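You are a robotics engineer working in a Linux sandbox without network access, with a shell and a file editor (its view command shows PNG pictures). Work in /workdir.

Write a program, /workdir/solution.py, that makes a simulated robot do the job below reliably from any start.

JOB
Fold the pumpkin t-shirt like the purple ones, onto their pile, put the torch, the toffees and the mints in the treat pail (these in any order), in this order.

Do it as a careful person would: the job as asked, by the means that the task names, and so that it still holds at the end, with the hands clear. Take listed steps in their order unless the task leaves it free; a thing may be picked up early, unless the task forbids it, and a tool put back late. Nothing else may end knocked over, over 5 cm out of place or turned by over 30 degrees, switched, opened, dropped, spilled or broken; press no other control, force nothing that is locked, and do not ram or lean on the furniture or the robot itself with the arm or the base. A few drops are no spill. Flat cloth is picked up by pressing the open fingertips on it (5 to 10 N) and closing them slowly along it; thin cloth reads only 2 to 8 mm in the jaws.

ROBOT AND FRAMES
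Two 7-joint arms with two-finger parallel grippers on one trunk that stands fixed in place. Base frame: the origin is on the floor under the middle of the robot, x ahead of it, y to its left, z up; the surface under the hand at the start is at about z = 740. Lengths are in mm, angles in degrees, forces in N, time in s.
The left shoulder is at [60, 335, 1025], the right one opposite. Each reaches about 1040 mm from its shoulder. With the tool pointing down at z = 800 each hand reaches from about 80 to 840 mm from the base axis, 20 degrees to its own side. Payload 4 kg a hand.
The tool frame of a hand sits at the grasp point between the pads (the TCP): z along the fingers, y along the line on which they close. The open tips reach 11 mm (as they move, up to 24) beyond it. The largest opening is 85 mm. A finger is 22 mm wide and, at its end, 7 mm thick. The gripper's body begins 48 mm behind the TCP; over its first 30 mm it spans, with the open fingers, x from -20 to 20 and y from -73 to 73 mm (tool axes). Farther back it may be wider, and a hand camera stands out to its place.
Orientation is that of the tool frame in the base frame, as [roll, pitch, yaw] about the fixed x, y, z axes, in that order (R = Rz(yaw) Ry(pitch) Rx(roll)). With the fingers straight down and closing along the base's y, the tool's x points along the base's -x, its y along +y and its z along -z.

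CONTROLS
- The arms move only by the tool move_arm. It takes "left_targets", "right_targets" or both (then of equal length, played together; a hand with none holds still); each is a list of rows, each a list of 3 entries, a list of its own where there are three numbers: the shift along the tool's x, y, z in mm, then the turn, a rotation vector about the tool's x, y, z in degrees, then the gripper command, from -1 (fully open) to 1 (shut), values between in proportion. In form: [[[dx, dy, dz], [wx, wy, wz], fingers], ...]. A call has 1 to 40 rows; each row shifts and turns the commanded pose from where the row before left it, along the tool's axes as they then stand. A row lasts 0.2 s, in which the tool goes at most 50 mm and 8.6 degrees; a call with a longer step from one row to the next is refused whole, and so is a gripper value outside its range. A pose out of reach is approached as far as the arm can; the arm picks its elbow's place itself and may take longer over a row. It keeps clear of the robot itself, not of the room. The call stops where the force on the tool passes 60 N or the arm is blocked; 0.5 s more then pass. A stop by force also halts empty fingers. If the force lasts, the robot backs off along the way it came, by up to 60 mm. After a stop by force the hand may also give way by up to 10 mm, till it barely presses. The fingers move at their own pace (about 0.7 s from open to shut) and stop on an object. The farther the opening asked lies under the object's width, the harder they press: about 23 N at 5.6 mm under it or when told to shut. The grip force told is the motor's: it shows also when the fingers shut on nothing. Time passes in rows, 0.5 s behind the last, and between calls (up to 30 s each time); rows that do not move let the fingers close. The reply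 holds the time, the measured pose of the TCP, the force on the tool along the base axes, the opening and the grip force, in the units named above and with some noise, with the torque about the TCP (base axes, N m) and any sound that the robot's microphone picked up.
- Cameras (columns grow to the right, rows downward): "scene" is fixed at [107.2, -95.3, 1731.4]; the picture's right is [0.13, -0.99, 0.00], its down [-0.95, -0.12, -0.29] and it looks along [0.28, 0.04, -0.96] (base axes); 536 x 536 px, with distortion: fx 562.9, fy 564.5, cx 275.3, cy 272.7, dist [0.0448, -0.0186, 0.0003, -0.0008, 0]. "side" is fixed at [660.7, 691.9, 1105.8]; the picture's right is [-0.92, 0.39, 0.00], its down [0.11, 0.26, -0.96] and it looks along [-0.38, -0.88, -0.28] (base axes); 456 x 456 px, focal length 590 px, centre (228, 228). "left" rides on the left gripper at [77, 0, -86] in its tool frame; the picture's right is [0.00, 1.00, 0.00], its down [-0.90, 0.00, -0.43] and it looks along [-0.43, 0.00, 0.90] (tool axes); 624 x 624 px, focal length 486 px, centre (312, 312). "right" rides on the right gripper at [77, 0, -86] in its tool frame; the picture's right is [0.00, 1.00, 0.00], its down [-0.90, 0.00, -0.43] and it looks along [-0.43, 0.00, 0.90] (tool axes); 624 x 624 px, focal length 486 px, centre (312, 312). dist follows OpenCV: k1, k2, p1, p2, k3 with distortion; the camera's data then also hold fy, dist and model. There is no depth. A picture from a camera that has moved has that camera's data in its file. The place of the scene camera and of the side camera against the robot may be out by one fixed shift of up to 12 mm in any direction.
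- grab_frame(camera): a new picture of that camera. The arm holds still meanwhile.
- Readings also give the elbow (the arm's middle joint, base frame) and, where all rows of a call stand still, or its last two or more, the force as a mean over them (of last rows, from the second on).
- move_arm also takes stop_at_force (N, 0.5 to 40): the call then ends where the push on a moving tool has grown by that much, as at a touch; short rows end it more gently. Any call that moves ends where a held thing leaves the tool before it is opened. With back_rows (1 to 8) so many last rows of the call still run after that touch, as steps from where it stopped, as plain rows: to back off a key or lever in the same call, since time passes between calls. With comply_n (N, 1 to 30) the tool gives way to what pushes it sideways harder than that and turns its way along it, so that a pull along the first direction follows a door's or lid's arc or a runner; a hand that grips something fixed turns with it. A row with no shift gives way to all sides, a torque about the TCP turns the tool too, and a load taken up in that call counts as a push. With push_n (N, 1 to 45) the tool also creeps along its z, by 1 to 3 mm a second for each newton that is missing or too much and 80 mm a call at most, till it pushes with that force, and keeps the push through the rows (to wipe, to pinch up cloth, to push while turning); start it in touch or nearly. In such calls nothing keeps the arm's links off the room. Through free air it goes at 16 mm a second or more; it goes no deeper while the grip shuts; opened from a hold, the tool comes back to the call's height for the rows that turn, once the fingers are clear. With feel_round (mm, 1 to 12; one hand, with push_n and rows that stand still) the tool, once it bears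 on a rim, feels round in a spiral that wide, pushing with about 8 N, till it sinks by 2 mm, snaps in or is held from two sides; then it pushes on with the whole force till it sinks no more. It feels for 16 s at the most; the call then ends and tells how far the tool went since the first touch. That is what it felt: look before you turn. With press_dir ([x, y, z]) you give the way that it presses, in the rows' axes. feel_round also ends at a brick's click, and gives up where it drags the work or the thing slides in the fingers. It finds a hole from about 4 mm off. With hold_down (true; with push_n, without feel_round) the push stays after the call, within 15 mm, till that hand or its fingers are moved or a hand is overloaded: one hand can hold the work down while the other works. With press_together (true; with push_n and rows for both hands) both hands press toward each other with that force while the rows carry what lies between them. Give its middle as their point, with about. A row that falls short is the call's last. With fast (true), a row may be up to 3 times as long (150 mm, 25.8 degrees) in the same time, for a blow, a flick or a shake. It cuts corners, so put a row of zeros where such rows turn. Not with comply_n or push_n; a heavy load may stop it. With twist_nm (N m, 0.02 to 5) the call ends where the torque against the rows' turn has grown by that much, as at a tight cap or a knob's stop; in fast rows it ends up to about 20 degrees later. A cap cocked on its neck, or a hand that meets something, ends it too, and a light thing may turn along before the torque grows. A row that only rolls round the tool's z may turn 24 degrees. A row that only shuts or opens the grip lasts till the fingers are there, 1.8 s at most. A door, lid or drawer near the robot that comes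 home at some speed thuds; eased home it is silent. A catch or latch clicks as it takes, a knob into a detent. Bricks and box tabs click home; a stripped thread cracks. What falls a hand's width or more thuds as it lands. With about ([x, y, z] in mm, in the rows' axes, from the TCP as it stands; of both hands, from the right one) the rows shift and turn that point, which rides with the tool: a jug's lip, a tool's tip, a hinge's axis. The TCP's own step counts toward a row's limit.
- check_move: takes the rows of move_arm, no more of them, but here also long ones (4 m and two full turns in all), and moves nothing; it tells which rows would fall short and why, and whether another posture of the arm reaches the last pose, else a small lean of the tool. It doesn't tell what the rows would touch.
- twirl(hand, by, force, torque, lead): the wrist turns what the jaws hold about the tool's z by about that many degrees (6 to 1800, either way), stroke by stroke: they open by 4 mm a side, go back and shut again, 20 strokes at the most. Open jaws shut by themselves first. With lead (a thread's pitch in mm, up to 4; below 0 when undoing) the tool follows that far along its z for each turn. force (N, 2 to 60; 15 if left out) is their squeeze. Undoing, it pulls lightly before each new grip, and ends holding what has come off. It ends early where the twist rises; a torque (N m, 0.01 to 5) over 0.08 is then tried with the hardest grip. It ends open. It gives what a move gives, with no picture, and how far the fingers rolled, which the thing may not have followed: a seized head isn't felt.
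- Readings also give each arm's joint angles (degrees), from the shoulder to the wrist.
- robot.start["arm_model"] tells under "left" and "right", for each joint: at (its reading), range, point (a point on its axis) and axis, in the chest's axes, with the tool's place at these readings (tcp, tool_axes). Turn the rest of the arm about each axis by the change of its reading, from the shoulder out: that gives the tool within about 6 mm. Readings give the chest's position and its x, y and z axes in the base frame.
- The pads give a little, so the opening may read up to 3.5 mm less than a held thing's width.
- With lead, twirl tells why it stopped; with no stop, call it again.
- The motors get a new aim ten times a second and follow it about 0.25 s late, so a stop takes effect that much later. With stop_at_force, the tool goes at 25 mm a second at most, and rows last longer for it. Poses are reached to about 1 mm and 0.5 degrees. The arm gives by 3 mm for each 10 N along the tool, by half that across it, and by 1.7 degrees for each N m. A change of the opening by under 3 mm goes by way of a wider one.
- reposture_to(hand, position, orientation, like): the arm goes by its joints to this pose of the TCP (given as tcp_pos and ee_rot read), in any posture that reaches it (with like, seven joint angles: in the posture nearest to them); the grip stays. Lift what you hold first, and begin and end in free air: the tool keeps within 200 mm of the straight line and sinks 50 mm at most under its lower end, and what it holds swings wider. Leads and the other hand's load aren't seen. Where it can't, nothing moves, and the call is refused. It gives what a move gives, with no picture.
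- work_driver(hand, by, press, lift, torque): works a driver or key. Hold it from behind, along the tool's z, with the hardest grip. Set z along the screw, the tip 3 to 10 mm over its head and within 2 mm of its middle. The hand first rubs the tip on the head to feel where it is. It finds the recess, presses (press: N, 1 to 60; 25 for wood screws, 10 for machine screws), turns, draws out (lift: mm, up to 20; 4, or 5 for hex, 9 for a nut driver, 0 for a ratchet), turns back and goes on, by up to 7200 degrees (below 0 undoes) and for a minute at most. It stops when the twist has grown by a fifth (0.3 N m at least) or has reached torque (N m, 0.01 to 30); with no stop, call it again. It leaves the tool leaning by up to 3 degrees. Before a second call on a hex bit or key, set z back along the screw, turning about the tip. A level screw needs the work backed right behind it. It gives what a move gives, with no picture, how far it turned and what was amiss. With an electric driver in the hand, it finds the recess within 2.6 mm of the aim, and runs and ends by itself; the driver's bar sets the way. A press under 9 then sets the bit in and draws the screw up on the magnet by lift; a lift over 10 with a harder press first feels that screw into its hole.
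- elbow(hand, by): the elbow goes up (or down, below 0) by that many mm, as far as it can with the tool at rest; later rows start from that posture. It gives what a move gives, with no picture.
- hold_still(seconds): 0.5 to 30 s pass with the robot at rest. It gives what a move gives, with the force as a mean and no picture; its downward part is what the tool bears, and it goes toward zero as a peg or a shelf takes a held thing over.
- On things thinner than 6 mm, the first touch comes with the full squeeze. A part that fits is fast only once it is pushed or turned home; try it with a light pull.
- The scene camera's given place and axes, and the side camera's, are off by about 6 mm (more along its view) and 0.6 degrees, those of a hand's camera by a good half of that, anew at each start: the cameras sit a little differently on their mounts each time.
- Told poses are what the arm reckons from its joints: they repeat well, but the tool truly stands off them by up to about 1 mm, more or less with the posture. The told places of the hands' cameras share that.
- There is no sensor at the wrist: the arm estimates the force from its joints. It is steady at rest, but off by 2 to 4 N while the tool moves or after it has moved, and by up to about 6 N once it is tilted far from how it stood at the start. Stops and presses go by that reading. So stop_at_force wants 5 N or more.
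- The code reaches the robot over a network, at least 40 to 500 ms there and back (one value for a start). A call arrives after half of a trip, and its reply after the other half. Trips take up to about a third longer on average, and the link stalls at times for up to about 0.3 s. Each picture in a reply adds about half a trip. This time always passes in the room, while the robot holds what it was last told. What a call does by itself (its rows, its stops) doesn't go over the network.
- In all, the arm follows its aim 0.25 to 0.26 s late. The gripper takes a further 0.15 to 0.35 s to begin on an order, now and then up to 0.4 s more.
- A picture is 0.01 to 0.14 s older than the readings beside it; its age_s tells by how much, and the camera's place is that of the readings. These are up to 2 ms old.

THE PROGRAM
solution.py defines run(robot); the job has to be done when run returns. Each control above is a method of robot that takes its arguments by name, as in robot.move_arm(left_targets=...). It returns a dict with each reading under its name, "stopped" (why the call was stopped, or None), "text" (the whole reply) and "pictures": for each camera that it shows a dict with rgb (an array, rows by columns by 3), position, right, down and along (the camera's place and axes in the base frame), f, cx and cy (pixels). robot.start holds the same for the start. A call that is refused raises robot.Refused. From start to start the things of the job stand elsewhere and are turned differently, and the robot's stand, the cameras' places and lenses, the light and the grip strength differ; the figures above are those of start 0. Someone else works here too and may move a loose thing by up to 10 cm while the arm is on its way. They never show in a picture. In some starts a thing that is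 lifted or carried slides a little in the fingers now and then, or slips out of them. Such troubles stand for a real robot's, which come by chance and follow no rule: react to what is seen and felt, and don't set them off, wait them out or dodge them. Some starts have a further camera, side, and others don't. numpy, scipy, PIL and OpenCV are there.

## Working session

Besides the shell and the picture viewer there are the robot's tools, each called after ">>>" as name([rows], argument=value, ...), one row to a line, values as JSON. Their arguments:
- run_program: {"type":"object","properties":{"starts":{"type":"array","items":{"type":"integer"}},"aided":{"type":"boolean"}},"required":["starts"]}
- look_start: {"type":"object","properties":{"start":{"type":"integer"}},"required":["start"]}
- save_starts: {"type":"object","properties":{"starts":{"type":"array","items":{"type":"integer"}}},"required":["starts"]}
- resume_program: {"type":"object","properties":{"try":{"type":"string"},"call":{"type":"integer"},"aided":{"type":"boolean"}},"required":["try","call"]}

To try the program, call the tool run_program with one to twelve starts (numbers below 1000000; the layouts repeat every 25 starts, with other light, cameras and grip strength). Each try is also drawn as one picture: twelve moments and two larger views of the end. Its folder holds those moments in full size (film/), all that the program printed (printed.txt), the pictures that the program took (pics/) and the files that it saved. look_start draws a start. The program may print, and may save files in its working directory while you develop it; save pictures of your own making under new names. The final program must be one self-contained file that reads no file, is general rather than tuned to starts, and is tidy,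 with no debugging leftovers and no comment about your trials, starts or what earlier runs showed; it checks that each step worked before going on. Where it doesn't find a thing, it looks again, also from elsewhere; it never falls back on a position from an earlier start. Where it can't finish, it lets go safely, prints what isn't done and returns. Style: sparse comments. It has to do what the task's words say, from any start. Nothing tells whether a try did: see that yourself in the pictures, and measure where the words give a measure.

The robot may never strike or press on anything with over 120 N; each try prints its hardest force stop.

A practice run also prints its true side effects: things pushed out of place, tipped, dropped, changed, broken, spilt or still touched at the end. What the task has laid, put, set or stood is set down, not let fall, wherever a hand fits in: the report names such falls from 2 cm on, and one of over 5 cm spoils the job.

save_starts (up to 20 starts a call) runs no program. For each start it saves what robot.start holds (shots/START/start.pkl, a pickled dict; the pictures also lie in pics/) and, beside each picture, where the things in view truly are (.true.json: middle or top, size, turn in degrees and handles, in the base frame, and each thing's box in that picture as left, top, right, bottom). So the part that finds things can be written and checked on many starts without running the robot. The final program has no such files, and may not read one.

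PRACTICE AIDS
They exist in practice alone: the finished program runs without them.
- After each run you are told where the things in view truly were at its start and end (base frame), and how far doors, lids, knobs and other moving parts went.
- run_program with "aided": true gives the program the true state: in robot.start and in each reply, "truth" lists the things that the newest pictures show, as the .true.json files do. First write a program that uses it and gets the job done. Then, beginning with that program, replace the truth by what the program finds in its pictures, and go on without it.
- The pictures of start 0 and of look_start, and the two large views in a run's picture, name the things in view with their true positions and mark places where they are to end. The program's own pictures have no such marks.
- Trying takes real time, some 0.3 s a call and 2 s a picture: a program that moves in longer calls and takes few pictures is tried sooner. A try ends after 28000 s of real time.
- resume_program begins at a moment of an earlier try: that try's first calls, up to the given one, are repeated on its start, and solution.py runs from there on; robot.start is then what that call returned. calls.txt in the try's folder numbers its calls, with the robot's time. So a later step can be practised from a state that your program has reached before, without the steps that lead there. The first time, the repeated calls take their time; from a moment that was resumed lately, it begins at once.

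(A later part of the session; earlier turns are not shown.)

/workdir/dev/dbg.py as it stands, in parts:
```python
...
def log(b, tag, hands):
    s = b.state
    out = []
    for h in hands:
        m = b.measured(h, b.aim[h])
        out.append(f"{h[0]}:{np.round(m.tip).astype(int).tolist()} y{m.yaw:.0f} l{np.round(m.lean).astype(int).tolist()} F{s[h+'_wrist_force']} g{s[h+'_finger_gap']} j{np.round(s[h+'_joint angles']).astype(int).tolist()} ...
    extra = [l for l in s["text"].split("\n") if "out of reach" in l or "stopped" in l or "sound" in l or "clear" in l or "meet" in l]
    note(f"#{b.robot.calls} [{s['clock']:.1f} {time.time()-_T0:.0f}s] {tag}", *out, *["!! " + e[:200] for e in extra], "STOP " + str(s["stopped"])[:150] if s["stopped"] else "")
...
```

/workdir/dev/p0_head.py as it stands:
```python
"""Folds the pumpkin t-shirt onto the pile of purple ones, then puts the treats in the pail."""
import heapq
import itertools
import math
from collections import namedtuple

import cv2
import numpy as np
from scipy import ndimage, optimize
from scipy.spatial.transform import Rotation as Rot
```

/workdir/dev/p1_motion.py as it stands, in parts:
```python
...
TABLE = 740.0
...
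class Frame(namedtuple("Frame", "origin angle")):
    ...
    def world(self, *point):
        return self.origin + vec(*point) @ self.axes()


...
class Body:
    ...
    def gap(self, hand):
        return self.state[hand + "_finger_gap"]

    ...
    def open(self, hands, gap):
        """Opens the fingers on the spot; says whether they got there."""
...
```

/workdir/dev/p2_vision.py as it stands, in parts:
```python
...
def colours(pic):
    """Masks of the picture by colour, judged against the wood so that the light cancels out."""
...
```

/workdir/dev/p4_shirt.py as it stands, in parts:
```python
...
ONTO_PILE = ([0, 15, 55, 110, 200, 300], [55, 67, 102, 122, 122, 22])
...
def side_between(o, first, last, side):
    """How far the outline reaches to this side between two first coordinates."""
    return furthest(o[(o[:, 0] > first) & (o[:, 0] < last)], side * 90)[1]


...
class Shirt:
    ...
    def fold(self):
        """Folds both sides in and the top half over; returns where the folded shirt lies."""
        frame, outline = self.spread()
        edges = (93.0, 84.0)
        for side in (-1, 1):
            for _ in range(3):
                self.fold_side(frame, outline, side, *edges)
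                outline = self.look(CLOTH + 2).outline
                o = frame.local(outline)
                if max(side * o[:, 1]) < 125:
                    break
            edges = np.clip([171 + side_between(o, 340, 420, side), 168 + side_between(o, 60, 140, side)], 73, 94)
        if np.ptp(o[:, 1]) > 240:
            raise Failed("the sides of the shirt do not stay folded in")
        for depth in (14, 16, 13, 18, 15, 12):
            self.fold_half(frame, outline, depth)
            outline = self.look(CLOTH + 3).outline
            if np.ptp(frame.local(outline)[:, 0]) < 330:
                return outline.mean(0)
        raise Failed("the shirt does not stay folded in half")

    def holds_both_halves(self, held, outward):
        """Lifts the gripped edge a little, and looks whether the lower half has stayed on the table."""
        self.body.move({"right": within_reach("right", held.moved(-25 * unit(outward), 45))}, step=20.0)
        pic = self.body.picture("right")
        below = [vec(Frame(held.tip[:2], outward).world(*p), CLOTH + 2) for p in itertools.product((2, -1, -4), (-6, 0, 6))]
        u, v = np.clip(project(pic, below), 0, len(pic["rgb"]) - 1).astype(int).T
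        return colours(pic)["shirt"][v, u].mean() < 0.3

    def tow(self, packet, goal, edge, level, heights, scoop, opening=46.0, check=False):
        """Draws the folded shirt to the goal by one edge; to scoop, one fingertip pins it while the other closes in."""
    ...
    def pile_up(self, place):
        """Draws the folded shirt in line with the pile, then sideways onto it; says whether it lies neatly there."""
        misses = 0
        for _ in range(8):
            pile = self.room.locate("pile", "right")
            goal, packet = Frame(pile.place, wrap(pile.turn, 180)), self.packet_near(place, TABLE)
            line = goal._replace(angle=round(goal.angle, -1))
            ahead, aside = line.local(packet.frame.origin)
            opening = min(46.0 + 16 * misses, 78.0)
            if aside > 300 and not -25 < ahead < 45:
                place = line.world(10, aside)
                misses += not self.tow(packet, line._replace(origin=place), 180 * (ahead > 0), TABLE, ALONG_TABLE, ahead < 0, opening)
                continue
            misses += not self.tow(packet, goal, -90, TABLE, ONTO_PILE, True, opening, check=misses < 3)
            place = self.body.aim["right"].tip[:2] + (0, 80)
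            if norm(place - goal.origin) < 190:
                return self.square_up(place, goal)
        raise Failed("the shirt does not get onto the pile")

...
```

View /workdir/viz/m.png

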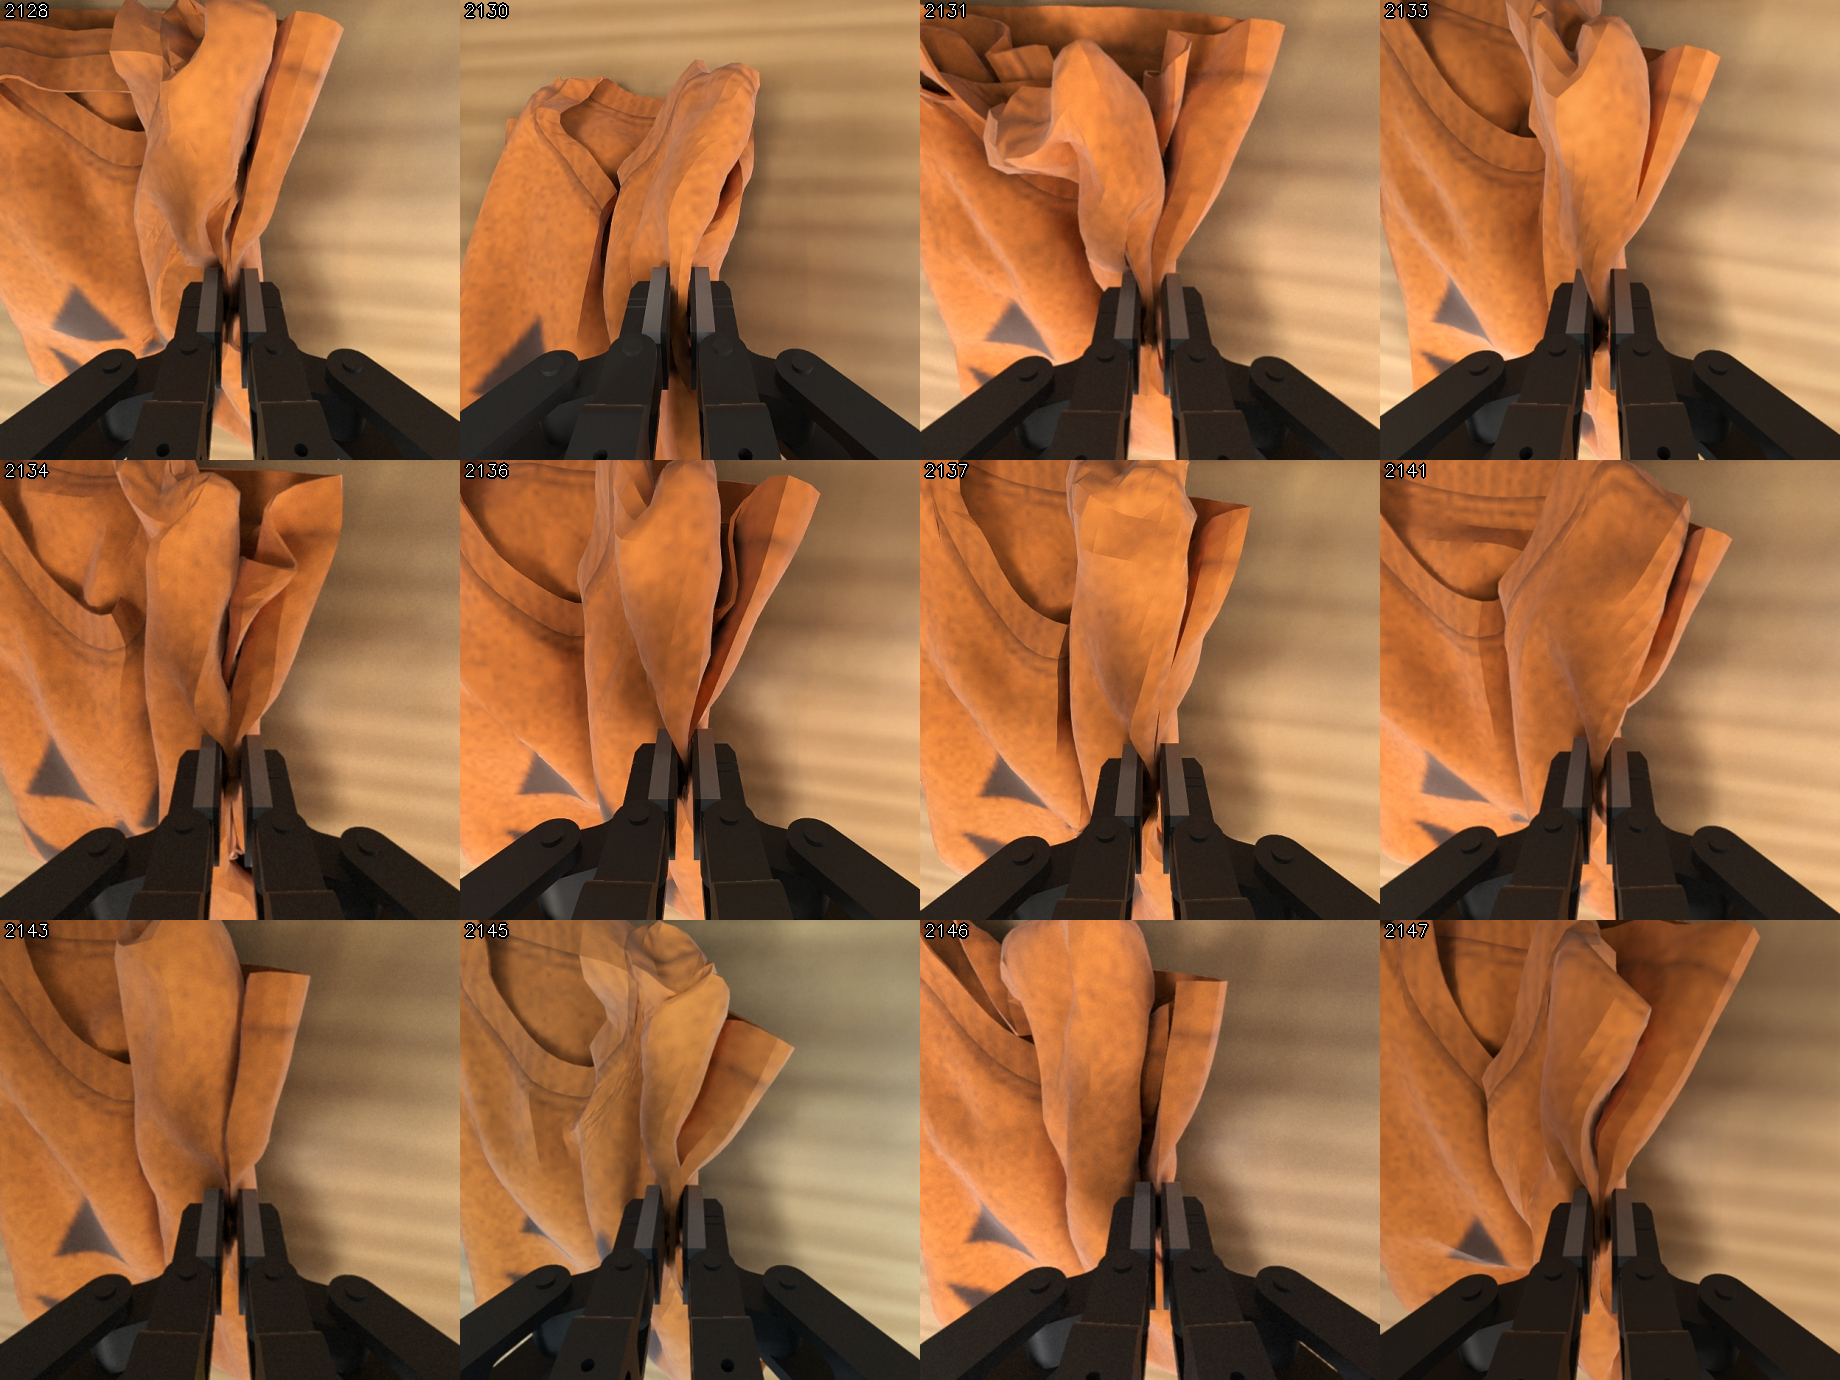

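```bash
cd /workdir; python3 - <<'E'
import glob,re
for r in sorted(glob.glob('runs/02[5-9]_start*')):
    try: L=open(r+'/log.txt').read().splitlines()
    except: continue
    out=[]
    for i,l in enumerate(L):
        m=re.match(r'#\d+ .*\] tow<pile_up\S* r:\[(-?\d+),(-?\d+),(\d+)\].* g([\d.]+)',l)
        if m and float(m[4])<25: out.append((int(m[2]),float(m[4])))
    print(r[5:],out[-2:])
E
cat dev/p5_run.py; cat dev/mk.sh; cat dev/e23.py
```

```text
025_start1356 []
025_start1370 []
025_start1381 []
025_start1395 []
025_start1406 []
025_start1420 []
025_start1431 []
025_start1445 []
025_start1456 []
025_start1470 []
025_start1481 []
025_start1495 []
026_start1506 []
026_start1520 []
026_start1531 []
026_start1545 []
026_start1556 []
026_start1570 []
026_start1581 []
026_start1595 []
026_start1606 []
026_start1620 []
026_start1631 []
026_start1645 []
027_start1652 [(-65, 7.1), (-693, 7.1)]
027_start1656 [(-10, 8.9), (-407, 8.5)]
027_start1686 [(-116, 5.2), (-827, 4.8)]
027_start1695 [(-152, 2.6), (-526, 2.6)]
027_start1705 []
027_start1721 [(-89, 4.3), (-723, 4.3)]
027_start1728 [(94, 8.1), (-299, 7.6)]
027_start1731 [(-9, 7.3), (-401, 6.8)]
027_start1766 [(26, 6.7), (-365, 6.5)]
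027_start1770 [(-96, 6.3), (-502, 6.3)]
027_start1783 [(-82, 6.5), (-528, 5.1)]
027_start1798 [(-87, 6.7), (-616, 4.3)]
028_start1805 [(-202, 7.1), (-911, 6.8)]
028_start1849 [(-62, 7.6), (-615, 7.2)]
028_start1856 [(-23, 7.1), (-388, 7.1)]
028_start1895 [(-58, 0.0), (-55, 0.0)]
028_start1916 [(33, 4.4), (-342, 3.9)]
028_start1933 [(-66, 4.3), (-492, 4.3)]
028_start1952 []
028_start1986 [(-135, 4.3), (-823, 4.3)]
028_start2003 [(86, 5.6), (-309, 5.6)]
028_start2037 [(-159, 4.8), (-613, 4.8)]
028_start2059 [(-79, 8.0), (-662, 7.7)]
028_start2093 []
029_start2100 [(-73, 8.1), (-756, 5.2)]
029_start2101 [(-51, 7.6), (-660, 7.2)]
029_start2102 [(-60, 6.5), (-700, 6.0)]
029_start2104 [(-76, 8.0), (-621, 6.7)]
029_start2107 [(-73, 8.0), (-661, 7.2)]
029_start2110 [(-83, 5.6), (-766, 4.5)]
029_start2113 [(-67, 8.0), (-606, 7.6)]
029_start2114 [(-68, 4.3), (-713, 4.3)]
029_start2115 [(-50, 6.1), (-613, 5.7)]
029_start2117 [(-66, 6.8), (-705, 6.1)]
029_start2118 []
029_start2119 [(-68, 7.2), (-720, 6.8)]


# ---------------------------------------------------------------- the job

def stand_clear(room):
    """Sets down whatever the hands hold, and takes them away."""
    body = room.body
    for hand in HANDS:
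        try:
            if body.aim[hand].gap == 0 and body.gap(hand) > 1.0:
                body.move({hand: within_reach(hand, body.aim[hand].but(tip=vec(body.aim[hand].tip[:2], TABLE + 8)))}, stop_at_force=7.0)
                room.let_go(hand, min(body.gap(hand) + 20.0, OPEN))
            room.use(HANDS[hand == "left"])
        except (Failed, body.robot.Refused):
            continue


def run(robot):
    room = Room(Body(robot))
    undone = ["folding the shirt onto its pile"] + [f"putting the {name} in the pail" for name in TREATS]
    try:
        room.survey()
        area = room.work_area()
        room.make_room(area[1])
        shirt = Shirt(room, area)
        if not shirt.pile_up(shirt.fold()):
            print("Not done: the shirt lies on its pile, but over 25 mm off the pile's size or edges.")
        undone.pop(0)
        room.ready_pail()
        for name in TREATS:
            room.put_in_pail(name)
            undone.pop(0)
    except (Failed, robot.Refused) as reason:
        print(f"Not done: {', '.join(undone)}; {reason}.")
        stand_clear(room)
        try:
            if room.pail_home is not None:
                room.ready_pail()
        except (Failed, robot.Refused) as reason:
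            print(f"Not done: putting the pail back; {reason}.")
    stand_clear(room)
cd /workdir; cat dev/p0_head.py dev/p1_motion.py dev/p2_vision.py dev/p3_room.py dev/p4_shirt.py dev/p5_run.py dev/dbg.py dev/$1.py > solution.py; python3 -m py_compile solution.py; date
def describe(tag, outline, frame):
    o = frame.local(outline)
    span = [[round(furthest(o[abs(o[:, 0] - s) < 3], k * 90)[1]) for s in (50, 100, 160, 220, 300, 400) if (abs(o[:, 0] - s) < 3).any()] for k in (1, -1)]
    note("SHIRT", tag, frame.origin.round(), f"a{frame.angle:.1f} L{o[:, 0].min():.0f}..{o[:, 0].max():.0f} W{o[:,1].max():.0f},{o[:,1].min():.0f}", span)
def bx(b, g=None):
    return f"{(g.local(b.frame.origin) if g else b.frame.origin).round()} a{b.frame.angle - (g.angle if g else 0):.1f} {b.size[0]:.0f}x{b.size[1]:.0f} f{cv2.contourArea(b.cloth.outline.astype(np.float32)) / np.prod(b.size):.2f}"
_une = unevenness
def unevenness(f, c):
    r = _une(f, c); describe(f"u{r:.1f} A{c.area // 1000}", c.outline, f); return r
_half = Shirt.fold_half
def _lhalf(self, f, o, d): describe("sides", o, f); return _half(self, f, o, d)
Shirt.fold_half = _lhalf
_near = Shirt.packet_near
def _lnear(self, place, level):
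    p = _near(self, place, level); g = GOAL[0]
    note("SHIRT packet", bx(p, g), "purple", len(p.cloth.purple), g and len(p.cloth.purple) and np.percentile(g.local(p.cloth.purple)[:, 1], 1).round()); return p
GOAL = [None]
_sq = Shirt.square_up
def _lsq(self, place, goal):
    GOAL[0] = goal; r = _sq(self, place, goal); note("SHIRT neat", r, goal); return r
Shirt.square_up = _lsq
_fs = Shirt.fold_side
def _lfs(self, f, o, side, *e):
    if side > 0: describe(f"one {np.round(e)}", o, f)
    return _fs(self, f, o, side, *e)
Shirt.fold_side = _lfs
Shirt.packet_near = _lnear
_ln = Shirt.holds_both_halves
def _lln(self, held, outward):
    r = _ln(self, held, outward); note("SHIRT both", r, Frame(held.tip[:2] + 26 * unit(outward), outward), self.body.gap("right")); return r
Shirt.holds_both_halves = _lln
```

```bash
cd /workdir; cp dev/p4_shirt.py dev/old_p4f.py; python3 - <<'E'
p='dev/p4_shirt.py'; s=open(p).read()
def rep(a,b):
    global s
    assert s.count(a)==1,a
    s=s.replace(a,b)
rep("edges = (93.0, 84.0)","edges = (89.0, 81.0)")
rep("[171 + side_between(o, 340, 420, side), 168 + side_between(o, 60, 140, side)], 73, 94)","[171 + side_between(o, 340, 420, side), 170 + side_between(o, 60, 140, side)], (76, 80), 92)")
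rep('''"""Lifts the gripped edge a little, and looks whether the lower half has stayed on the table."""''','''"""Lifts the gripped edge a little: the grip has to stay thick, with no cloth left on the table below it."""''')
rep('''return colours(pic)["shirt"][v, u].mean() < 0.3''','''return self.body.gap("right") > 3.2 and colours(pic)["shirt"][v, u].mean() < 0.3''')
rep("misses += not self.tow(packet, goal, -90, TABLE, ONTO_PILE, True, opening, check=misses < 3)","misses += not self.tow(packet, goal._replace(origin=goal.world(-3, 0)), -90, TABLE, ONTO_PILE, True, opening, misses < 3)")
open(p,'w').write(s)
E
cat dev/p0_head.py dev/p1_motion.py dev/p2_vision.py dev/p3_room.py
```

```text
"""Folds the pumpkin t-shirt onto the pile of purple ones, then puts the treats in the pail."""
import heapq
import itertools
import math
from collections import namedtuple

import cv2
import numpy as np
from scipy import ndimage, optimize
from scipy.spatial.transform import Rotation as Rot

# ---------------------------------------------------------------- geometry

TABLE = 740.0
UP = np.array([0.0, 0.0, 1.0])


class Failed(Exception):
    pass


def vec(*parts):
    return np.hstack(parts).astype(float)


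def unit(degrees):
    return np.array([math.cos(math.radians(degrees)), math.sin(math.radians(degrees))])


def heading(v):
    return math.degrees(math.atan2(v[1], v[0]))


def wrap(angle, period=360.0):
    return (angle + period / 2) % period - period / 2


def norm(v):
    return float(np.linalg.norm(v))


def furthest(points, angle):
    if not len(points):
        raise Failed("the shirt does not lie as expected")
    return points[np.argmax(points @ unit(angle))]


def off_segment(point, a, b):
    t = np.clip((point - a) @ (b - a) / max((b - a) @ (b - a), 1e-9), 0, 1)
    return norm(a + t * (b - a) - point)


class Frame(namedtuple("Frame", "origin angle")):
    def axes(self):
        return np.array([unit(self.angle), unit(self.angle + 90)])

    def local(self, points):
        return (np.asarray(points, float) - self.origin) @ self.axes().T

    def world(self, *point):
        return self.origin + vec(*point) @ self.axes()


# ---------------------------------------------------------------- arms

HANDS = ("left", "right")
SIDE = {"left": 1, "right": -1}
SHOULDER = {"left": np.array([60.0, 335.0, 1025.0]), "right": np.array([60.0, -335.0, 1025.0])}
UPPER_ARM, FOREARM, WRIST, TIP = 421.0, 314.0, 310.0, 24.0
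CAMERA, CAMERA_TILT = np.array([77.0, 0.0, -86.0]), 25.5
OPEN = 85.0


def tip_reach(gap):
    """How far the fingertips stand beyond the TCP at this opening."""
    return math.sqrt(56.7 ** 2 - (gap / 2 - 5.5) ** 2) - 32.0


class Pose(namedtuple("Pose", "tip yaw lean gap")):
    """Place of the shut fingertips, heading of the camera side, lean of the fingers, opening."""

    def rot(self):
        tilt = Rot.from_rotvec([self.lean[1], -self.lean[0], 0.0], degrees=True)
        return tilt * Rot.from_euler("xz", [180.0, self.yaw], degrees=True)

    def axis(self):
        c, s = unit(norm(self.lean))
        return vec(s * unit(heading(self.lean)), -c)

    def tcp(self):
        return self.tip - TIP * self.axis()

    def but(self, **changes):
        return self._replace(**changes)

    def moved(self, *shift):
        return self._replace(tip=self.tip + vec(*shift))

    def opened(self, gap):
        """The same place for the fingertips at another opening."""
        return self._replace(tip=self.tip + (TIP - tip_reach(gap)) * self.axis(), gap=gap)

    def toward(self, other, t):
        return Pose(*(a + (b - a) * t for a, b in zip(self, other)))

    def distance(self, other):
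        return norm(self.tip - other.tip) + abs(self.yaw - other.yaw) + norm(self.lean - other.lean)


def pose(tip, yaw=0.0, lean=(0.0, 0.0), gap=0.0):
    return Pose(vec(tip), float(yaw), vec(lean), float(gap))


def azimuth(hand, point):
    return heading(np.asarray(point)[:2] - SHOULDER[hand][:2])


def reaches(hand, p):
    """Whether the arm gets there with the elbow up and some room to its limits."""
    arm = p.tip - (TIP + WRIST) * p.axis() - SHOULDER[hand]
    d = norm(arm)
    if not 268.0 < d < 712.0 or abs(p.yaw - azimuth(hand, p.tip)) > 155.0:
        return False
    along = arm / d
    above = UP - along * along[2]
    a = (UPPER_ARM ** 2 - FOREARM ** 2 + d * d) / (2 * d)
    elbow = along * a + above / norm(above) * math.sqrt(UPPER_ARM ** 2 - a * a)
    return (arm - elbow) @ p.axis() > FOREARM * math.cos(math.radians(107.0))


def within_reach(hand, p, way=None, most=76.0):
    """The pose, leant along the heading `way` as little as its reach demands."""
    way = unit(azimuth(hand, p.tip) if way is None else way)
    for extra in sorted(np.arange(-40.0, 76.0, 2.5), key=abs):
        leant = p.but(lean=p.lean + way * extra)
        if norm(leant.lean) <= most and reaches(hand, leant):
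            return leant
    raise Failed(f"the {hand} hand cannot reach {np.round(p.tip)}")


def look_pose(hand, target, height, yaw=None, tilt=0.0, above=9.0):
    """Puts the camera `height` over the table with the target `above` degrees over the picture's middle."""
    ray = vec(math.sin(math.radians(above - CAMERA_TILT)), 0, math.cos(math.radians(above - CAMERA_TILT)))
    way = azimuth(hand, target)
    yaw = way if yaw is None else yaw
    for extra in sorted(np.arange(-30.0, 50.0, 2.0), key=abs):
        p = pose((0, 0, 0), yaw, unit(yaw) * (CAMERA_TILT + tilt) + unit(way) * extra, OPEN)
        sight = p.rot().apply(ray)
        camera = vec(target[:2], TABLE) + sight * height / sight[2]
        p = p.but(tip=camera - p.tcp() - p.rot().apply(CAMERA))
        if reaches(hand, p):
            return p
    raise Failed(f"the {hand} hand cannot look at {np.round(target)}")


class Body:
    """The two arms, moved through absolute poses, and the cameras."""

    def __init__(self, robot):
        self.robot = robot
        self.state = robot.start
        self.tips = {hand: [] for hand in HANDS}
        self.aim = {}
        for hand in HANDS:
            yaw = azimuth(hand, self.state[hand + "_tcp_pos"]) - SIDE[hand] * self.state[hand + "_joint angles"][6]
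            self.aim[hand] = self.measured(hand, pose((0, 0, 0), yaw, gap=min(self.gap(hand), OPEN)))

    def gap(self, hand):
        return self.state[hand + "_finger_gap"]

    def measured(self, hand, like):
        rot = Rot.from_euler("xyz", self.state[hand + "_ee_rot"], degrees=True)
        axis = rot.apply(UP)
        lean = unit(heading(axis)) * math.degrees(math.acos(np.clip(-axis[2], -1, 1)))
        upright = Rot.from_rotvec([-lean[1], lean[0], 0.0], degrees=True) * rot
        yaw = like.yaw + wrap(heading(upright.apply([1.0, 0.0, 0.0])) - like.yaw)
        return pose(vec(self.state[hand + "_tcp_pos"]) + TIP * axis, yaw, lean, like.gap)

    def paths(self, legs, step):
        """Each leg maps hands to poses; "rows" gives its least duration."""
        now = {h: self.aim[h] for h in HANDS if any(h in leg for leg in legs)}
        paths = {h: [] for h in now}
        for leg in legs:
            rows = leg.get("rows", 1)
            for h, a in now.items():
                b = leg.get(h, a)
                turn = math.hypot(b.yaw - a.yaw, norm(b.lean - a.lean))
                turn = max(turn, math.degrees((a.rot().inv() * b.rot()).magnitude()))
                rows = max(rows, math.ceil(turn / 7.4), math.ceil(norm(b.tcp() - a.tcp()) / step))
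            for h, a in now.items():
                now[h] = leg.get(h, a)
                paths[h] += [a.toward(now[h], k / rows) for k in range(1, rows + 1)]
        return paths

    def rows(self, hand, path):
        rows, a = [], self.aim[hand]
        for b in path:
            back = a.rot().inv()
            rows.append([back.apply(b.tcp() - a.tcp()).tolist(), (back * b.rot()).as_rotvec(degrees=True).tolist(),
                         float(np.clip(1 - 2 * b.gap / OPEN, -1, 1))])
            a = b
        return rows

    def move(self, *legs, step=46.0, **options):
        """Returns whether the hands got to the end of their legs."""
        paths = self.paths(legs, step)
        for first in range(0, len(next(iter(paths.values()))), 40):
            part = {h: path[first:first + 40] for h, path in paths.items()}
            self.state = self.robot.move_arm(**{h + "_targets": self.rows(h, p) for h, p in part.items()}, **options)
            arrived = not self.state["stopped"]
            for h, path in part.items():
                actual = self.measured(h, path[-1])
                short = actual.distance(path[-1]) > 14.0
                if self.state["stopped"]:
                    actual = actual.but(gap=min(path, key=actual.distance).gap)
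                exact = not (short or self.state["stopped"] or "out of reach" in self.state["text"])
                self.aim[h] = path[-1] if exact else actual
                arrived = arrived and not short
            if not arrived:
                return False
        return True

    def settle(self, hand, p):
        """Goes to the pose by the joints, with the elbow up and out."""
        turn = -SIDE[hand] * azimuth(hand, p.tip)
        like = [turn - 45.0, 45.0, -55.0, 85.0, 30.0, 70.0, -turn - SIDE[hand] * p.yaw - 10.0]
        try:
            self.state = self.robot.reposture_to(hand=hand, position=p.tcp().tolist(), like=like,
                                                 orientation=p.rot().as_euler("xyz", degrees=True).tolist())
        except self.robot.Refused:
            return
        self.aim[hand] = self.measured(hand, p.but(gap=self.aim[hand].gap))

    def keep_elbow_out(self, hand):
        """An arm that reaches across leaves room for the other one."""
        q = self.state[hand + "_joint angles"]
        if q[0] > 10.0 and q[2] > -22.0:
            self.settle(hand, self.aim[hand])

    def travel(self, goals):
        """Moves through free air; an arm that is badly bent or does not get there goes by its joints."""
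        for hand, p in goals.items():
            q, now = self.state[hand + "_joint angles"], self.aim[hand]
            bent = q[1] < 4.0 or q[0] < -80.0 and now.distance(p) > 150 or q[2] > 0.0 or abs(q[4]) > 125.0
            if (bent or abs(now.yaw - p.yaw) > 185.0) and min(now.tip[2], p.tip[2]) > TABLE + 150:
                self.settle(hand, p)
        if not self.move(goals):
            for hand, p in goals.items():
                if self.aim[hand].distance(p) > 14.0:
                    self.rise([hand], TABLE + 230)
                    self.settle(hand, within_reach(hand, p.moved(0, 0, max(0.0, TABLE + 230 - p.tip[2]))))
                    if not self.move({hand: p}):
                        raise Failed(f"the {hand} hand does not get to {np.round(p.tip)}")

    def rise(self, hands, z):
        low = {h: self.aim[h] for h in hands if self.aim[h].tip[2] < z - 2}
        if low:
            self.move({h: within_reach(h, p.but(tip=vec(p.tip[:2], z))) for h, p in low.items()})

    def open(self, hands, gap):
        """Opens the fingers on the spot; says whether they got there."""
        here = {h: self.aim[h].but(gap=gap) for h in hands}
        for _ in range(3):
            self.move(here, {**here, "rows": 2})
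            if all(self.gap(h) > gap - 2.0 for h in hands):
                return True
        return False

    def picture(self, camera):
        pic = self.robot.grab_frame(camera=camera)["pictures"][camera]
        pic = {**pic, "hand": camera in HANDS}
        if camera not in HANDS:
            return pic
        if self.gap(camera) > OPEN - 1 and len(self.tips[camera]) < 7:
            self.tips[camera] += fingertips(pic)
        return remounted(pic, np.median(self.tips[camera], 0)) if self.tips[camera] else pic


# ---------------------------------------------------------------- pictures

def project(pic, points):
    d = np.asarray(points, float) - pic["position"]
    depth = np.maximum(d @ pic["along"], 1e-3)
    x, y = d @ pic["right"] / depth, d @ pic["down"] / depth
    if pic.get("dist") is not None:
        k1, k2, _, _, k3 = pic["dist"]
        r2 = np.minimum(x * x + y * y, 1.0)
        gain = 1 + r2 * (k1 + r2 * (k2 + r2 * k3))
        x, y = x * gain, y * gain
    return np.stack([pic["f"] * x + pic["cx"], pic.get("fy", pic["f"]) * y + pic["cy"]], -1)


def on_level(pic, pixels, z):
    """Where the rays through these pixels meet the level z."""
    pixels = np.asarray(pixels, float).reshape(-1, 1, 2)
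    lens = np.array([[pic["f"], 0, pic["cx"]], [0, pic.get("fy", pic["f"]), pic["cy"]], [0, 0, 1]], float)
    dist = pic.get("dist")
    flat = cv2.undistortPoints(pixels, lens, None if dist is None else np.asarray(dist, float))[:, 0]
    rays = flat[:, :1] * pic["right"] + flat[:, 1:] * pic["down"] + pic["along"]
    return (pic["position"] + rays * ((z - pic["position"][2]) / np.minimum(rays[:, 2:], -1e-3)))[:, :2]


# An open fingertip in its hand's camera: its edges in pixels from its inner corner, and that corner in mm.
FINGER_EDGES = np.array([((-28, -0.5), (-5, -0.5)), ((1.5, 8), (9.5, 50)), ((6, 78), (-6, 108))])
FINGER_CORNER = np.array([42.6, 19.4, 116.5])


def fingertips(pic):
    """A list with the pixels of the two fingertips' corners, empty unless both are plain to see."""
    rgb = cv2.GaussianBlur(np.sqrt(pic["rgb"].astype(np.float32)), (0, 0), 1.0)
    found = []
    for side in (-1, 1):
        edges = FINGER_EDGES * [-side, 1]
        points = np.vstack([np.linspace(a, b, 10) for a, b in edges])
        across = np.repeat([unit(heading(b - a) + 90) for a, b in edges], 10, axis=0)
        usual = vec(pic["cx"], pic["cy"]) + FINGER_CORNER[:2] * [side, 1] * pic["f"] / FINGER_CORNER[2]
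        corners = usual + np.mgrid[-36:36:0.5, -36:36:0.5].reshape(2, -1).T
        inner, outer = (cv2.remap(rgb, (corners[:, None] + points + k * across).astype(np.float32), None, cv2.INTER_LINEAR)
                        for k in (1.5, -1.5))
        contrast = np.sqrt(np.linalg.norm(inner - outer, axis=-1)).mean(1)
        if contrast.max() < 1.5:
            return []
        found.append(corners[contrast.argmax()])
    return [found] if abs(found[0][1] - found[1][1]) < 7 else []


def remounted(pic, tips):
    """Corrects a hand camera's place by where it sees its own fingertips."""
    c, s = unit(heading(tips[1] - tips[0]))
    right, down = c * pic["right"] - s * pic["down"], s * pic["right"] + c * pic["down"]
    u, v = tips.mean(0) - (pic["cx"], pic["cy"])
    seen = (u * right + v * down + pic["f"] * pic["along"]) * 2 * FINGER_CORNER[0] / norm(tips[1] - tips[0])
    usual = FINGER_CORNER[1] * pic["down"] + FINGER_CORNER[2] * pic["along"]
    return {**pic, "right": right, "down": down, "position": pic["position"] + usual - seen}


def morph(mask, operation, size):
    return cv2.morphologyEx(mask.astype(np.uint8), operation, np.ones((size, size), np.uint8)) > 0


def colours(pic):
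    """Masks of the picture by colour, judged against the wood so that the light cancels out."""
    if "masks" not in pic:
        rgb = cv2.GaussianBlur(pic["rgb"].astype(np.float32), (0, 0), 0.8)
        red, green, blue = np.moveaxis(np.log(rgb + 4), -1, 0)
        a, b, lit = red - green, green - blue, rgb.max(-1)
        woody = (a > 0.04) & (a < 0.37) & (b > 0.2) & (b < 0.55) & (lit > 70) & (lit < 250)
        a0, b0, lit0 = (np.median(v[woody]) for v in (a, b, lit)) if woody.mean() > 0.01 else (0.22, 0.36, 190)
        a, b = a - a0, b - b0
        masks = {
            "wood": (a > -0.24) & (a < 0.1) & (abs(b) < 0.2) & (lit > 50),
            "shirt": (a - 0.1 * b > 0.11) & (b > -0.18) & (b > a - 0.4) & (b < a + 0.4) & (lit > 45)
            | (rgb[..., 0] > 245) & (a > -0.08) & (b > 0.16) & (b < 0.48),
< truncated lines 354-625 >
... k - way) for k in (0, 180)]
            for turn, lean in itertools.product(turns, leans):
                p = pose(vec(spot, TABLE + grip.z), way + turn, unit(way + turn) * lean, min(grip.width + 28.0, OPEN))
                if reaches(hand, p) and reaches(hand, p.moved(0, 0, 60)):
                    yield 15 * rank + 0.1 * abs(turn) + 0.5 * abs(lean) - 4 * self.clearance(p, name), grip, p, lean

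    def plan_carry(self, name, hand, goal, yaws, leans, into_pail=False):
        """The best grip and poses for taking a treat and for setting it down the same way up."""
        thing, plans = self.things[name], []
        for cost, grip, take, lean in sorted(self.grasps(name, hand, leans, 50 if into_pail else OPEN), key=lambda g: g[0])[:40]:
            for yaw in yaws:
                spot = Frame(goal, yaw).world(Frame(thing.place, take.yaw).local(take.tip[:2]))
                put = pose(vec(spot, take.tip[2] + PAIL_FLOOR * into_pail), yaw, unit(yaw) * lean, grip.width + 7.0)
                if reaches(hand, put) and reaches(hand, put.moved(0, 0, 60)):
                    room = 0 if into_pail else self.clearance(put, name)
                    plans.append((cost + 0.1 * abs(yaw - take.yaw) - 4 * room, hand, grip, take, put))
        return min(plans, key=lambda plan: plan[0])[1:] if plans else None

    def still_there(self, name, hand, p):
        """Brings the open hand over its grasp and takes a last look."""
        thing = self.things[name]
        self.use(hand)
        self.body.travel({hand: within_reach(hand, p.but(tip=vec(p.tip[:2], max(OVERHEAD, p.tip[2] + 110)), gap=OPEN))})
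        seen = find(self.body.picture(hand), name)
        moved = not seen or norm(seen.place - thing.place) > (8.0 if seen.trust else 0.8 * thing.radius + 12.0)
        if moved and seen:
            self.things[name] = seen
        return not moved

    def take(self, name, hand, grip, p):
        body = self.body
        if not self.still_there(name, hand, p):
            return False
        body.move({hand: p.opened(p.gap).moved(0, 0, self.things[name].height - grip.z + 14)})
        if body.move({hand: p.opened(p.gap)}, stop_at_force=12.0):
            body.move({hand: p.opened(grip.width).but(gap=0.0), "rows": 5})
            if abs(body.gap(hand) - grip.width) < 7.0:
                return True
        self.let_go(hand, p.gap)
        return False

    def let_go(self, hand, gap):
        body = self.body
        wedged = not body.open([hand], gap)
        here = body.aim[hand]
        body.move({hand: here.but(tip=here.tip - 36 * here.axis()), "rows": 2})
        if wedged:
            body.move({hand: body.aim[hand].but(gap=max(gap - 25.0, 0.0)), "rows": 4})
        body.rise([hand], OVERHEAD)

    def lower(self, hand, p):
        """Lowers the held thing until it stands; says how far above the pose that is."""
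        for _ in range(2):
            self.body.move({hand: p.but(gap=0.0).moved(0, 0, -2)}, stop_at_force=7.0)
            if self.body.aim[hand].tip[2] < p.tip[2] + 10:
                break
        return self.body.aim[hand].tip[2] - p.tip[2]

    def bring(self, hand, width, *poses):
        """Carries the held treat through these poses; says whether it is still in the fingers."""
        self.body.move(*({hand: within_reach(hand, p.but(gap=0.0))} for p in poses), step=30.0)
        if abs(self.body.gap(hand) - width) < 9.0:
            return True
        self.let_go(hand, width + 7.0)
        return False

    def shift_treat(self, name, goal):
        for _ in range(5):
            start = self.locate(name).place
            if norm(start - goal) < 15:
                return
            plans = (self.plan_carry(name, hand, goal, azimuth(hand, goal) + np.arange(-105, 106, 15), (0, -12, 12, 24, 34))
                     for hand in self.hands_for(start))
            plan = next(filter(None, plans), None)
            if not plan:
                break
            hand, grip, take, put = plan
            route = self.route(name, hand, take, put)
            if self.take(name, hand, grip, take) and self.bring(hand, grip.width, *route):
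                self.lower(hand, put)
                self.let_go(hand, put.gap + 6.0)
                self.things[name] = self.things[name]._replace(place=goal)
                return
        raise Failed(f"the {name} cannot be moved aside")

    def shift_pail(self, goal):
        """Carries the pail by its rim, just clear of the table and without turning it."""
        body, hand = self.body, "left"
        for _ in range(6):
            start = self.locate("pail", hand).place
            if norm(start - goal) < 15:
                return
            self.clear_way(start, goal)
            way, plans = azimuth(hand, (start + goal) / 2), []
            for turn, side, lean in itertools.product(range(-90, 91, 15), (1, -1), (0, 10, 20, 30, 40)):
                out = unit(way + turn + side * 90)
                ends = [pose(vec(at + 73 * out, TABLE + PAIL_RIM - 28), way + turn, unit(way + turn) * lean - 5.5 * out, 40.0)
                        for at in (start, goal)]
                path = [ends[0].toward(ends[1], t) for t in np.linspace(0, 1, 7)]
                if all(reaches(hand, p.moved(0, 0, z)) for p in path[::3] for z in (0, 40)):
                    plans.append((0.1 * abs(turn) + lean - 4 * min(self.clearance(p, "pail") for p in path), *ends))
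            if not plans:
                break
            _, take, put = min(plans, key=lambda plan: plan[0])
            if not self.still_there("pail", hand, take):
                continue
            body.move({hand: take.moved(0, 0, 45)})
            if body.move({hand: take}, stop_at_force=10.0):
                body.move({hand: take.but(gap=0.0), "rows": 5})
                shut = [p.but(gap=0.0).moved(0, 0, z) for p, z in ((take, SKIM), (put, SKIM), (put, 1.0))]
                if body.gap(hand) > 1.0 and body.move(*({hand: p, "rows": 2} for p in shut), step=25.0):
                    self.things["pail"] = self.things["pail"]._replace(place=goal)
            self.let_go(hand, take.gap)
        raise Failed("the pail cannot be moved")

    def clear_way(self, start, goal):
        for name in TREATS:
            thing = self.things[name]
            if norm(thing.place - start) > PAIL_RADIUS and off_segment(thing.place, start, goal) < PAIL_RADIUS + thing.radius + 5:
                self.shift_treat(name, self.handy_spot(name, "left", (start, goal)))

    def handy_spot(self, name, hand, strip):
        """A free place off the pail's strip from which this hand can take the treat."""
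        wish = SHOULDER[hand][:2] + 540 * unit(azimuth(hand, self.things[name].place))
        spots = [p for p in wish + np.mgrid[-300:301:20, -300:301:20].reshape(2, -1).T
                 if self.on_table(p) > 60 and off_segment(p, *strip) > PAIL_RADIUS + 75
                 and all(norm(p - place) > radius + 85 for place, radius, _ in self.obstacles(name))]
        return min(spots, key=lambda p: norm(p - wish), default=self.things[name].place)

    def free_spots(self, name, limit, taken):
        """Places for the thing to the left of `limit`, nearest first; `taken` lists strips to keep off."""
        thing = self.things[name]
        grid = np.mgrid[240:860:15, limit + thing.radius + 12:limit + 330:15].reshape(2, -1).T
        spots = [p for p in grid if 370 < norm(p - SHOULDER["left"][:2]) < 800 and self.on_table(p) > min(thing.radius + 15, 78)
                 and all(off_segment(p, a, b) > radius + thing.radius + 42 for a, b, radius in taken)]
        return sorted(spots, key=lambda p: norm(p - thing.place))

    def parking(self, middle):
        """Where to move what stands in the way of folding at y = middle; None if there is no room."""
        limit = max(middle + WORK_HALF_WIDTH, -np.inf if self.heap is None else self.heap[1] + 230)
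        in_way = [n for n in TREATS + ("pail",) if self.things[n].place[1] - self.things[n].radius < limit]
        pail = self.things["pail"]
        for goal in self.free_spots("pail", limit, [])[:60:4] if "pail" in in_way else [pail.place]:
            moves = {}
            taken = [(pail.place, goal, pail.radius)] + [(self.things[n].place,) * 2 + (self.things[n].radius,) for n in TREATS]
            for name in sorted(TREATS, key=lambda n: -self.things[n].place[1]):
                thing = self.things[name]
                if name in in_way or ("pail" in in_way and off_segment(thing.place, pail.place, goal) < 100 + thing.radius):
                    moves[name] = next(iter(self.free_spots(name, limit, taken)), None)
                    if moves[name] is None:
                        break
                    taken.append((moves[name], moves[name], thing.radius))
            else:
                return {**moves, "pail": goal} if "pail" in in_way else moves
        return None

    def work_area(self):
        """The place for the collar: as near the robot's middle as the pile and the need for room allow."""
        for name in SHAPES:
            if name not in self.things or not self.things[name].trust:
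                self.locate(name, "right" if name == "pile" else None)
        best, least = None, self.things["pile"].place[1] + 100 + WORK_HALF_WIDTH
        for middle in sorted(np.arange(max(least, -230.0), max(least + 40, 40.0), 25.0), key=abs):
            if best and abs(middle) > best[0]:
                break
            moves = self.parking(middle)
            if moves is not None:
                cost = abs(middle) + 20 * len(moves) + 60 * ("pail" in moves)
                best = min(best or (cost, middle), (cost, middle))
        if not best:
            raise Failed("there is no room to fold the shirt")
        front = next(x for x in range(150, 600, 2) if self.on_table((x, best[1])) > 0)
        return vec(max(front + 12.0, 325.0), best[1])

    def make_room(self, middle):
        for _ in range(3):
            moves = self.parking(middle)
            if not moves:
                return
            for name, goal in moves.items():
                if name != "pail":
                    self.shift_treat(name, goal)
                    continue
                if self.pail_home is None:
                    self.pail_home = self.locate("pail", "left").place
                self.shift_pail(goal)

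    def ready_pail(self):
        """Brings the pail back to its place, or a little nearer if the hands could not fill it there."""
        home = self.locate("pail").place if self.pail_home is None else self.pail_home
        hand = self.hands_for(home)[0]
        goal = home - unit(azimuth(hand, home)) * np.clip(norm(home - SHOULDER[hand][:2]) - 705.0, 0.0, 35.0)
        if self.pail_home is not None or norm(goal - home) > 15:
            self.shift_pail(goal)
        self.pail_home = None

    def in_pail(self, name, hand):
        """Looks into the pail, and says whether the treat is in it."""
        before = self.things.pop(name)
        pail = self.locate("pail", hand)
        seen = self.things.get(name)
        self.things[name] = seen or before
        return bool(seen) and norm(seen.place - pail.place) < PAIL_RADIUS - 13

    def widest_gap(self, usual, offset):
        """The direction in the pail that the treats in it leave most free."""
        pail = self.things["pail"].place
        inside = [t for n, t in self.things.items() if n in TREATS and norm(t.place - pail) < PAIL_RADIUS]
        if not inside or any(t.trust < 2 for t in inside):
            return usual
        hulls = [cv2.convexHull((t.place + t.shape.points[:, :2] @ Frame(t.place, t.turn).axes()).astype(np.float32)) for t in inside]
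        spots = {turn: tuple(pail + offset * unit(self.slot_way + turn)) for turn in range(0, 360, 5)}
        return min(spots, key=lambda turn: max(cv2.pointPolygonTest(hull, spots[turn], True) for hull in hulls))

    def plan_slot(self, name, hand):
        pail = self.things["pail"].place
        turn, offset = SLOTS[name]
        if name != "torch":
            yaws, leans = [self.slot_way + turn], (20, 26)
        elif self.things[name].height > 70:
            turn = self.widest_gap(turn, offset)
            yaws, leans = self.slot_way + wrap(turn, 180) + np.arange(-20, 21, 20), (0, -12, 12, 22)
        else:
            yaws, leans, offset = [self.slot_way], (0, 12, 22), 0.0
        return self.plan_carry(name, hand, pail + offset * unit(self.slot_way + turn), yaws, leans, True)

    def beside_pail(self, name, hand, take, put):
        """A pose on the table, turned as it has to go in, from which the treat is lifted over the rim."""
        spots = [put.but(tip=vec(self.things["pail"].place + 165 * unit(a), take.tip[2])) for a in range(0, 360, 20)]
        spots = [p for p in spots if reaches(hand, p) and self.on_table(p.tip) > 45]
        return min(spots, key=lambda p: p.distance(take) - 20 * self.clearance(p, name), default=take)

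    def lift_in(self, hand, width, beside, put):
        """Lifts the held treat over the rim and sets it down inside, or back where the pail is not found."""
        body, planned, clear = self.body, self.things["pail"].place, PAIL_RIM + 25
        if not self.bring(hand, width, beside.moved(0, 0, clear), put.moved(0, 0, clear)):
            return
        pail = rim_in(body.picture(hand), planned)
        if pail is not None and norm(pail - planned) < 40:
            put = put.moved(pail - planned, 0)
            if not self.bring(hand, width, put.moved(0, 0, clear), put.moved(0, 0, 45)):
                return
            if self.lower(hand, put) < 40:
                return self.let_go(hand, put.gap)
        if self.bring(hand, width, put.moved(0, 0, clear), beside.moved(0, 0, clear), beside.moved(0, 0, 25)):
            self.lower(hand, beside)
            self.let_go(hand, put.gap + 6.0)

    def put_in_pail(self, name):
        for _ in range(6):
            thing = self.locate(name)
            pail = self.things["pail"].place
            if norm(thing.place - pail) < PAIL_RADIUS - 13:
                return
            hand = self.hands_for(pail)[0]
            if self.slot_way is None:
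                self.slot_way = azimuth(hand, pail)
            plan = self.plan_slot(name, hand)
            if not plan:
                self.ready_pail()
                self.shift_treat(name, self.handy_spot(name, hand, (pail, pail)))
                continue
            _, grip, take, put = plan
            beside = self.beside_pail(name, hand, take, put)
            route = self.route(name, hand, take, beside)
            if not self.take(name, hand, grip, take):
                continue
            if self.bring(hand, grip.width, *route):
                self.lift_in(hand, grip.width, beside, put)
            self.things[name] = thing._replace(place=self.body.aim[hand].tip[:2], trust=0)
            if self.in_pail(name, hand):
                return
        raise Failed(f"the {name} did not get into the pail")
```

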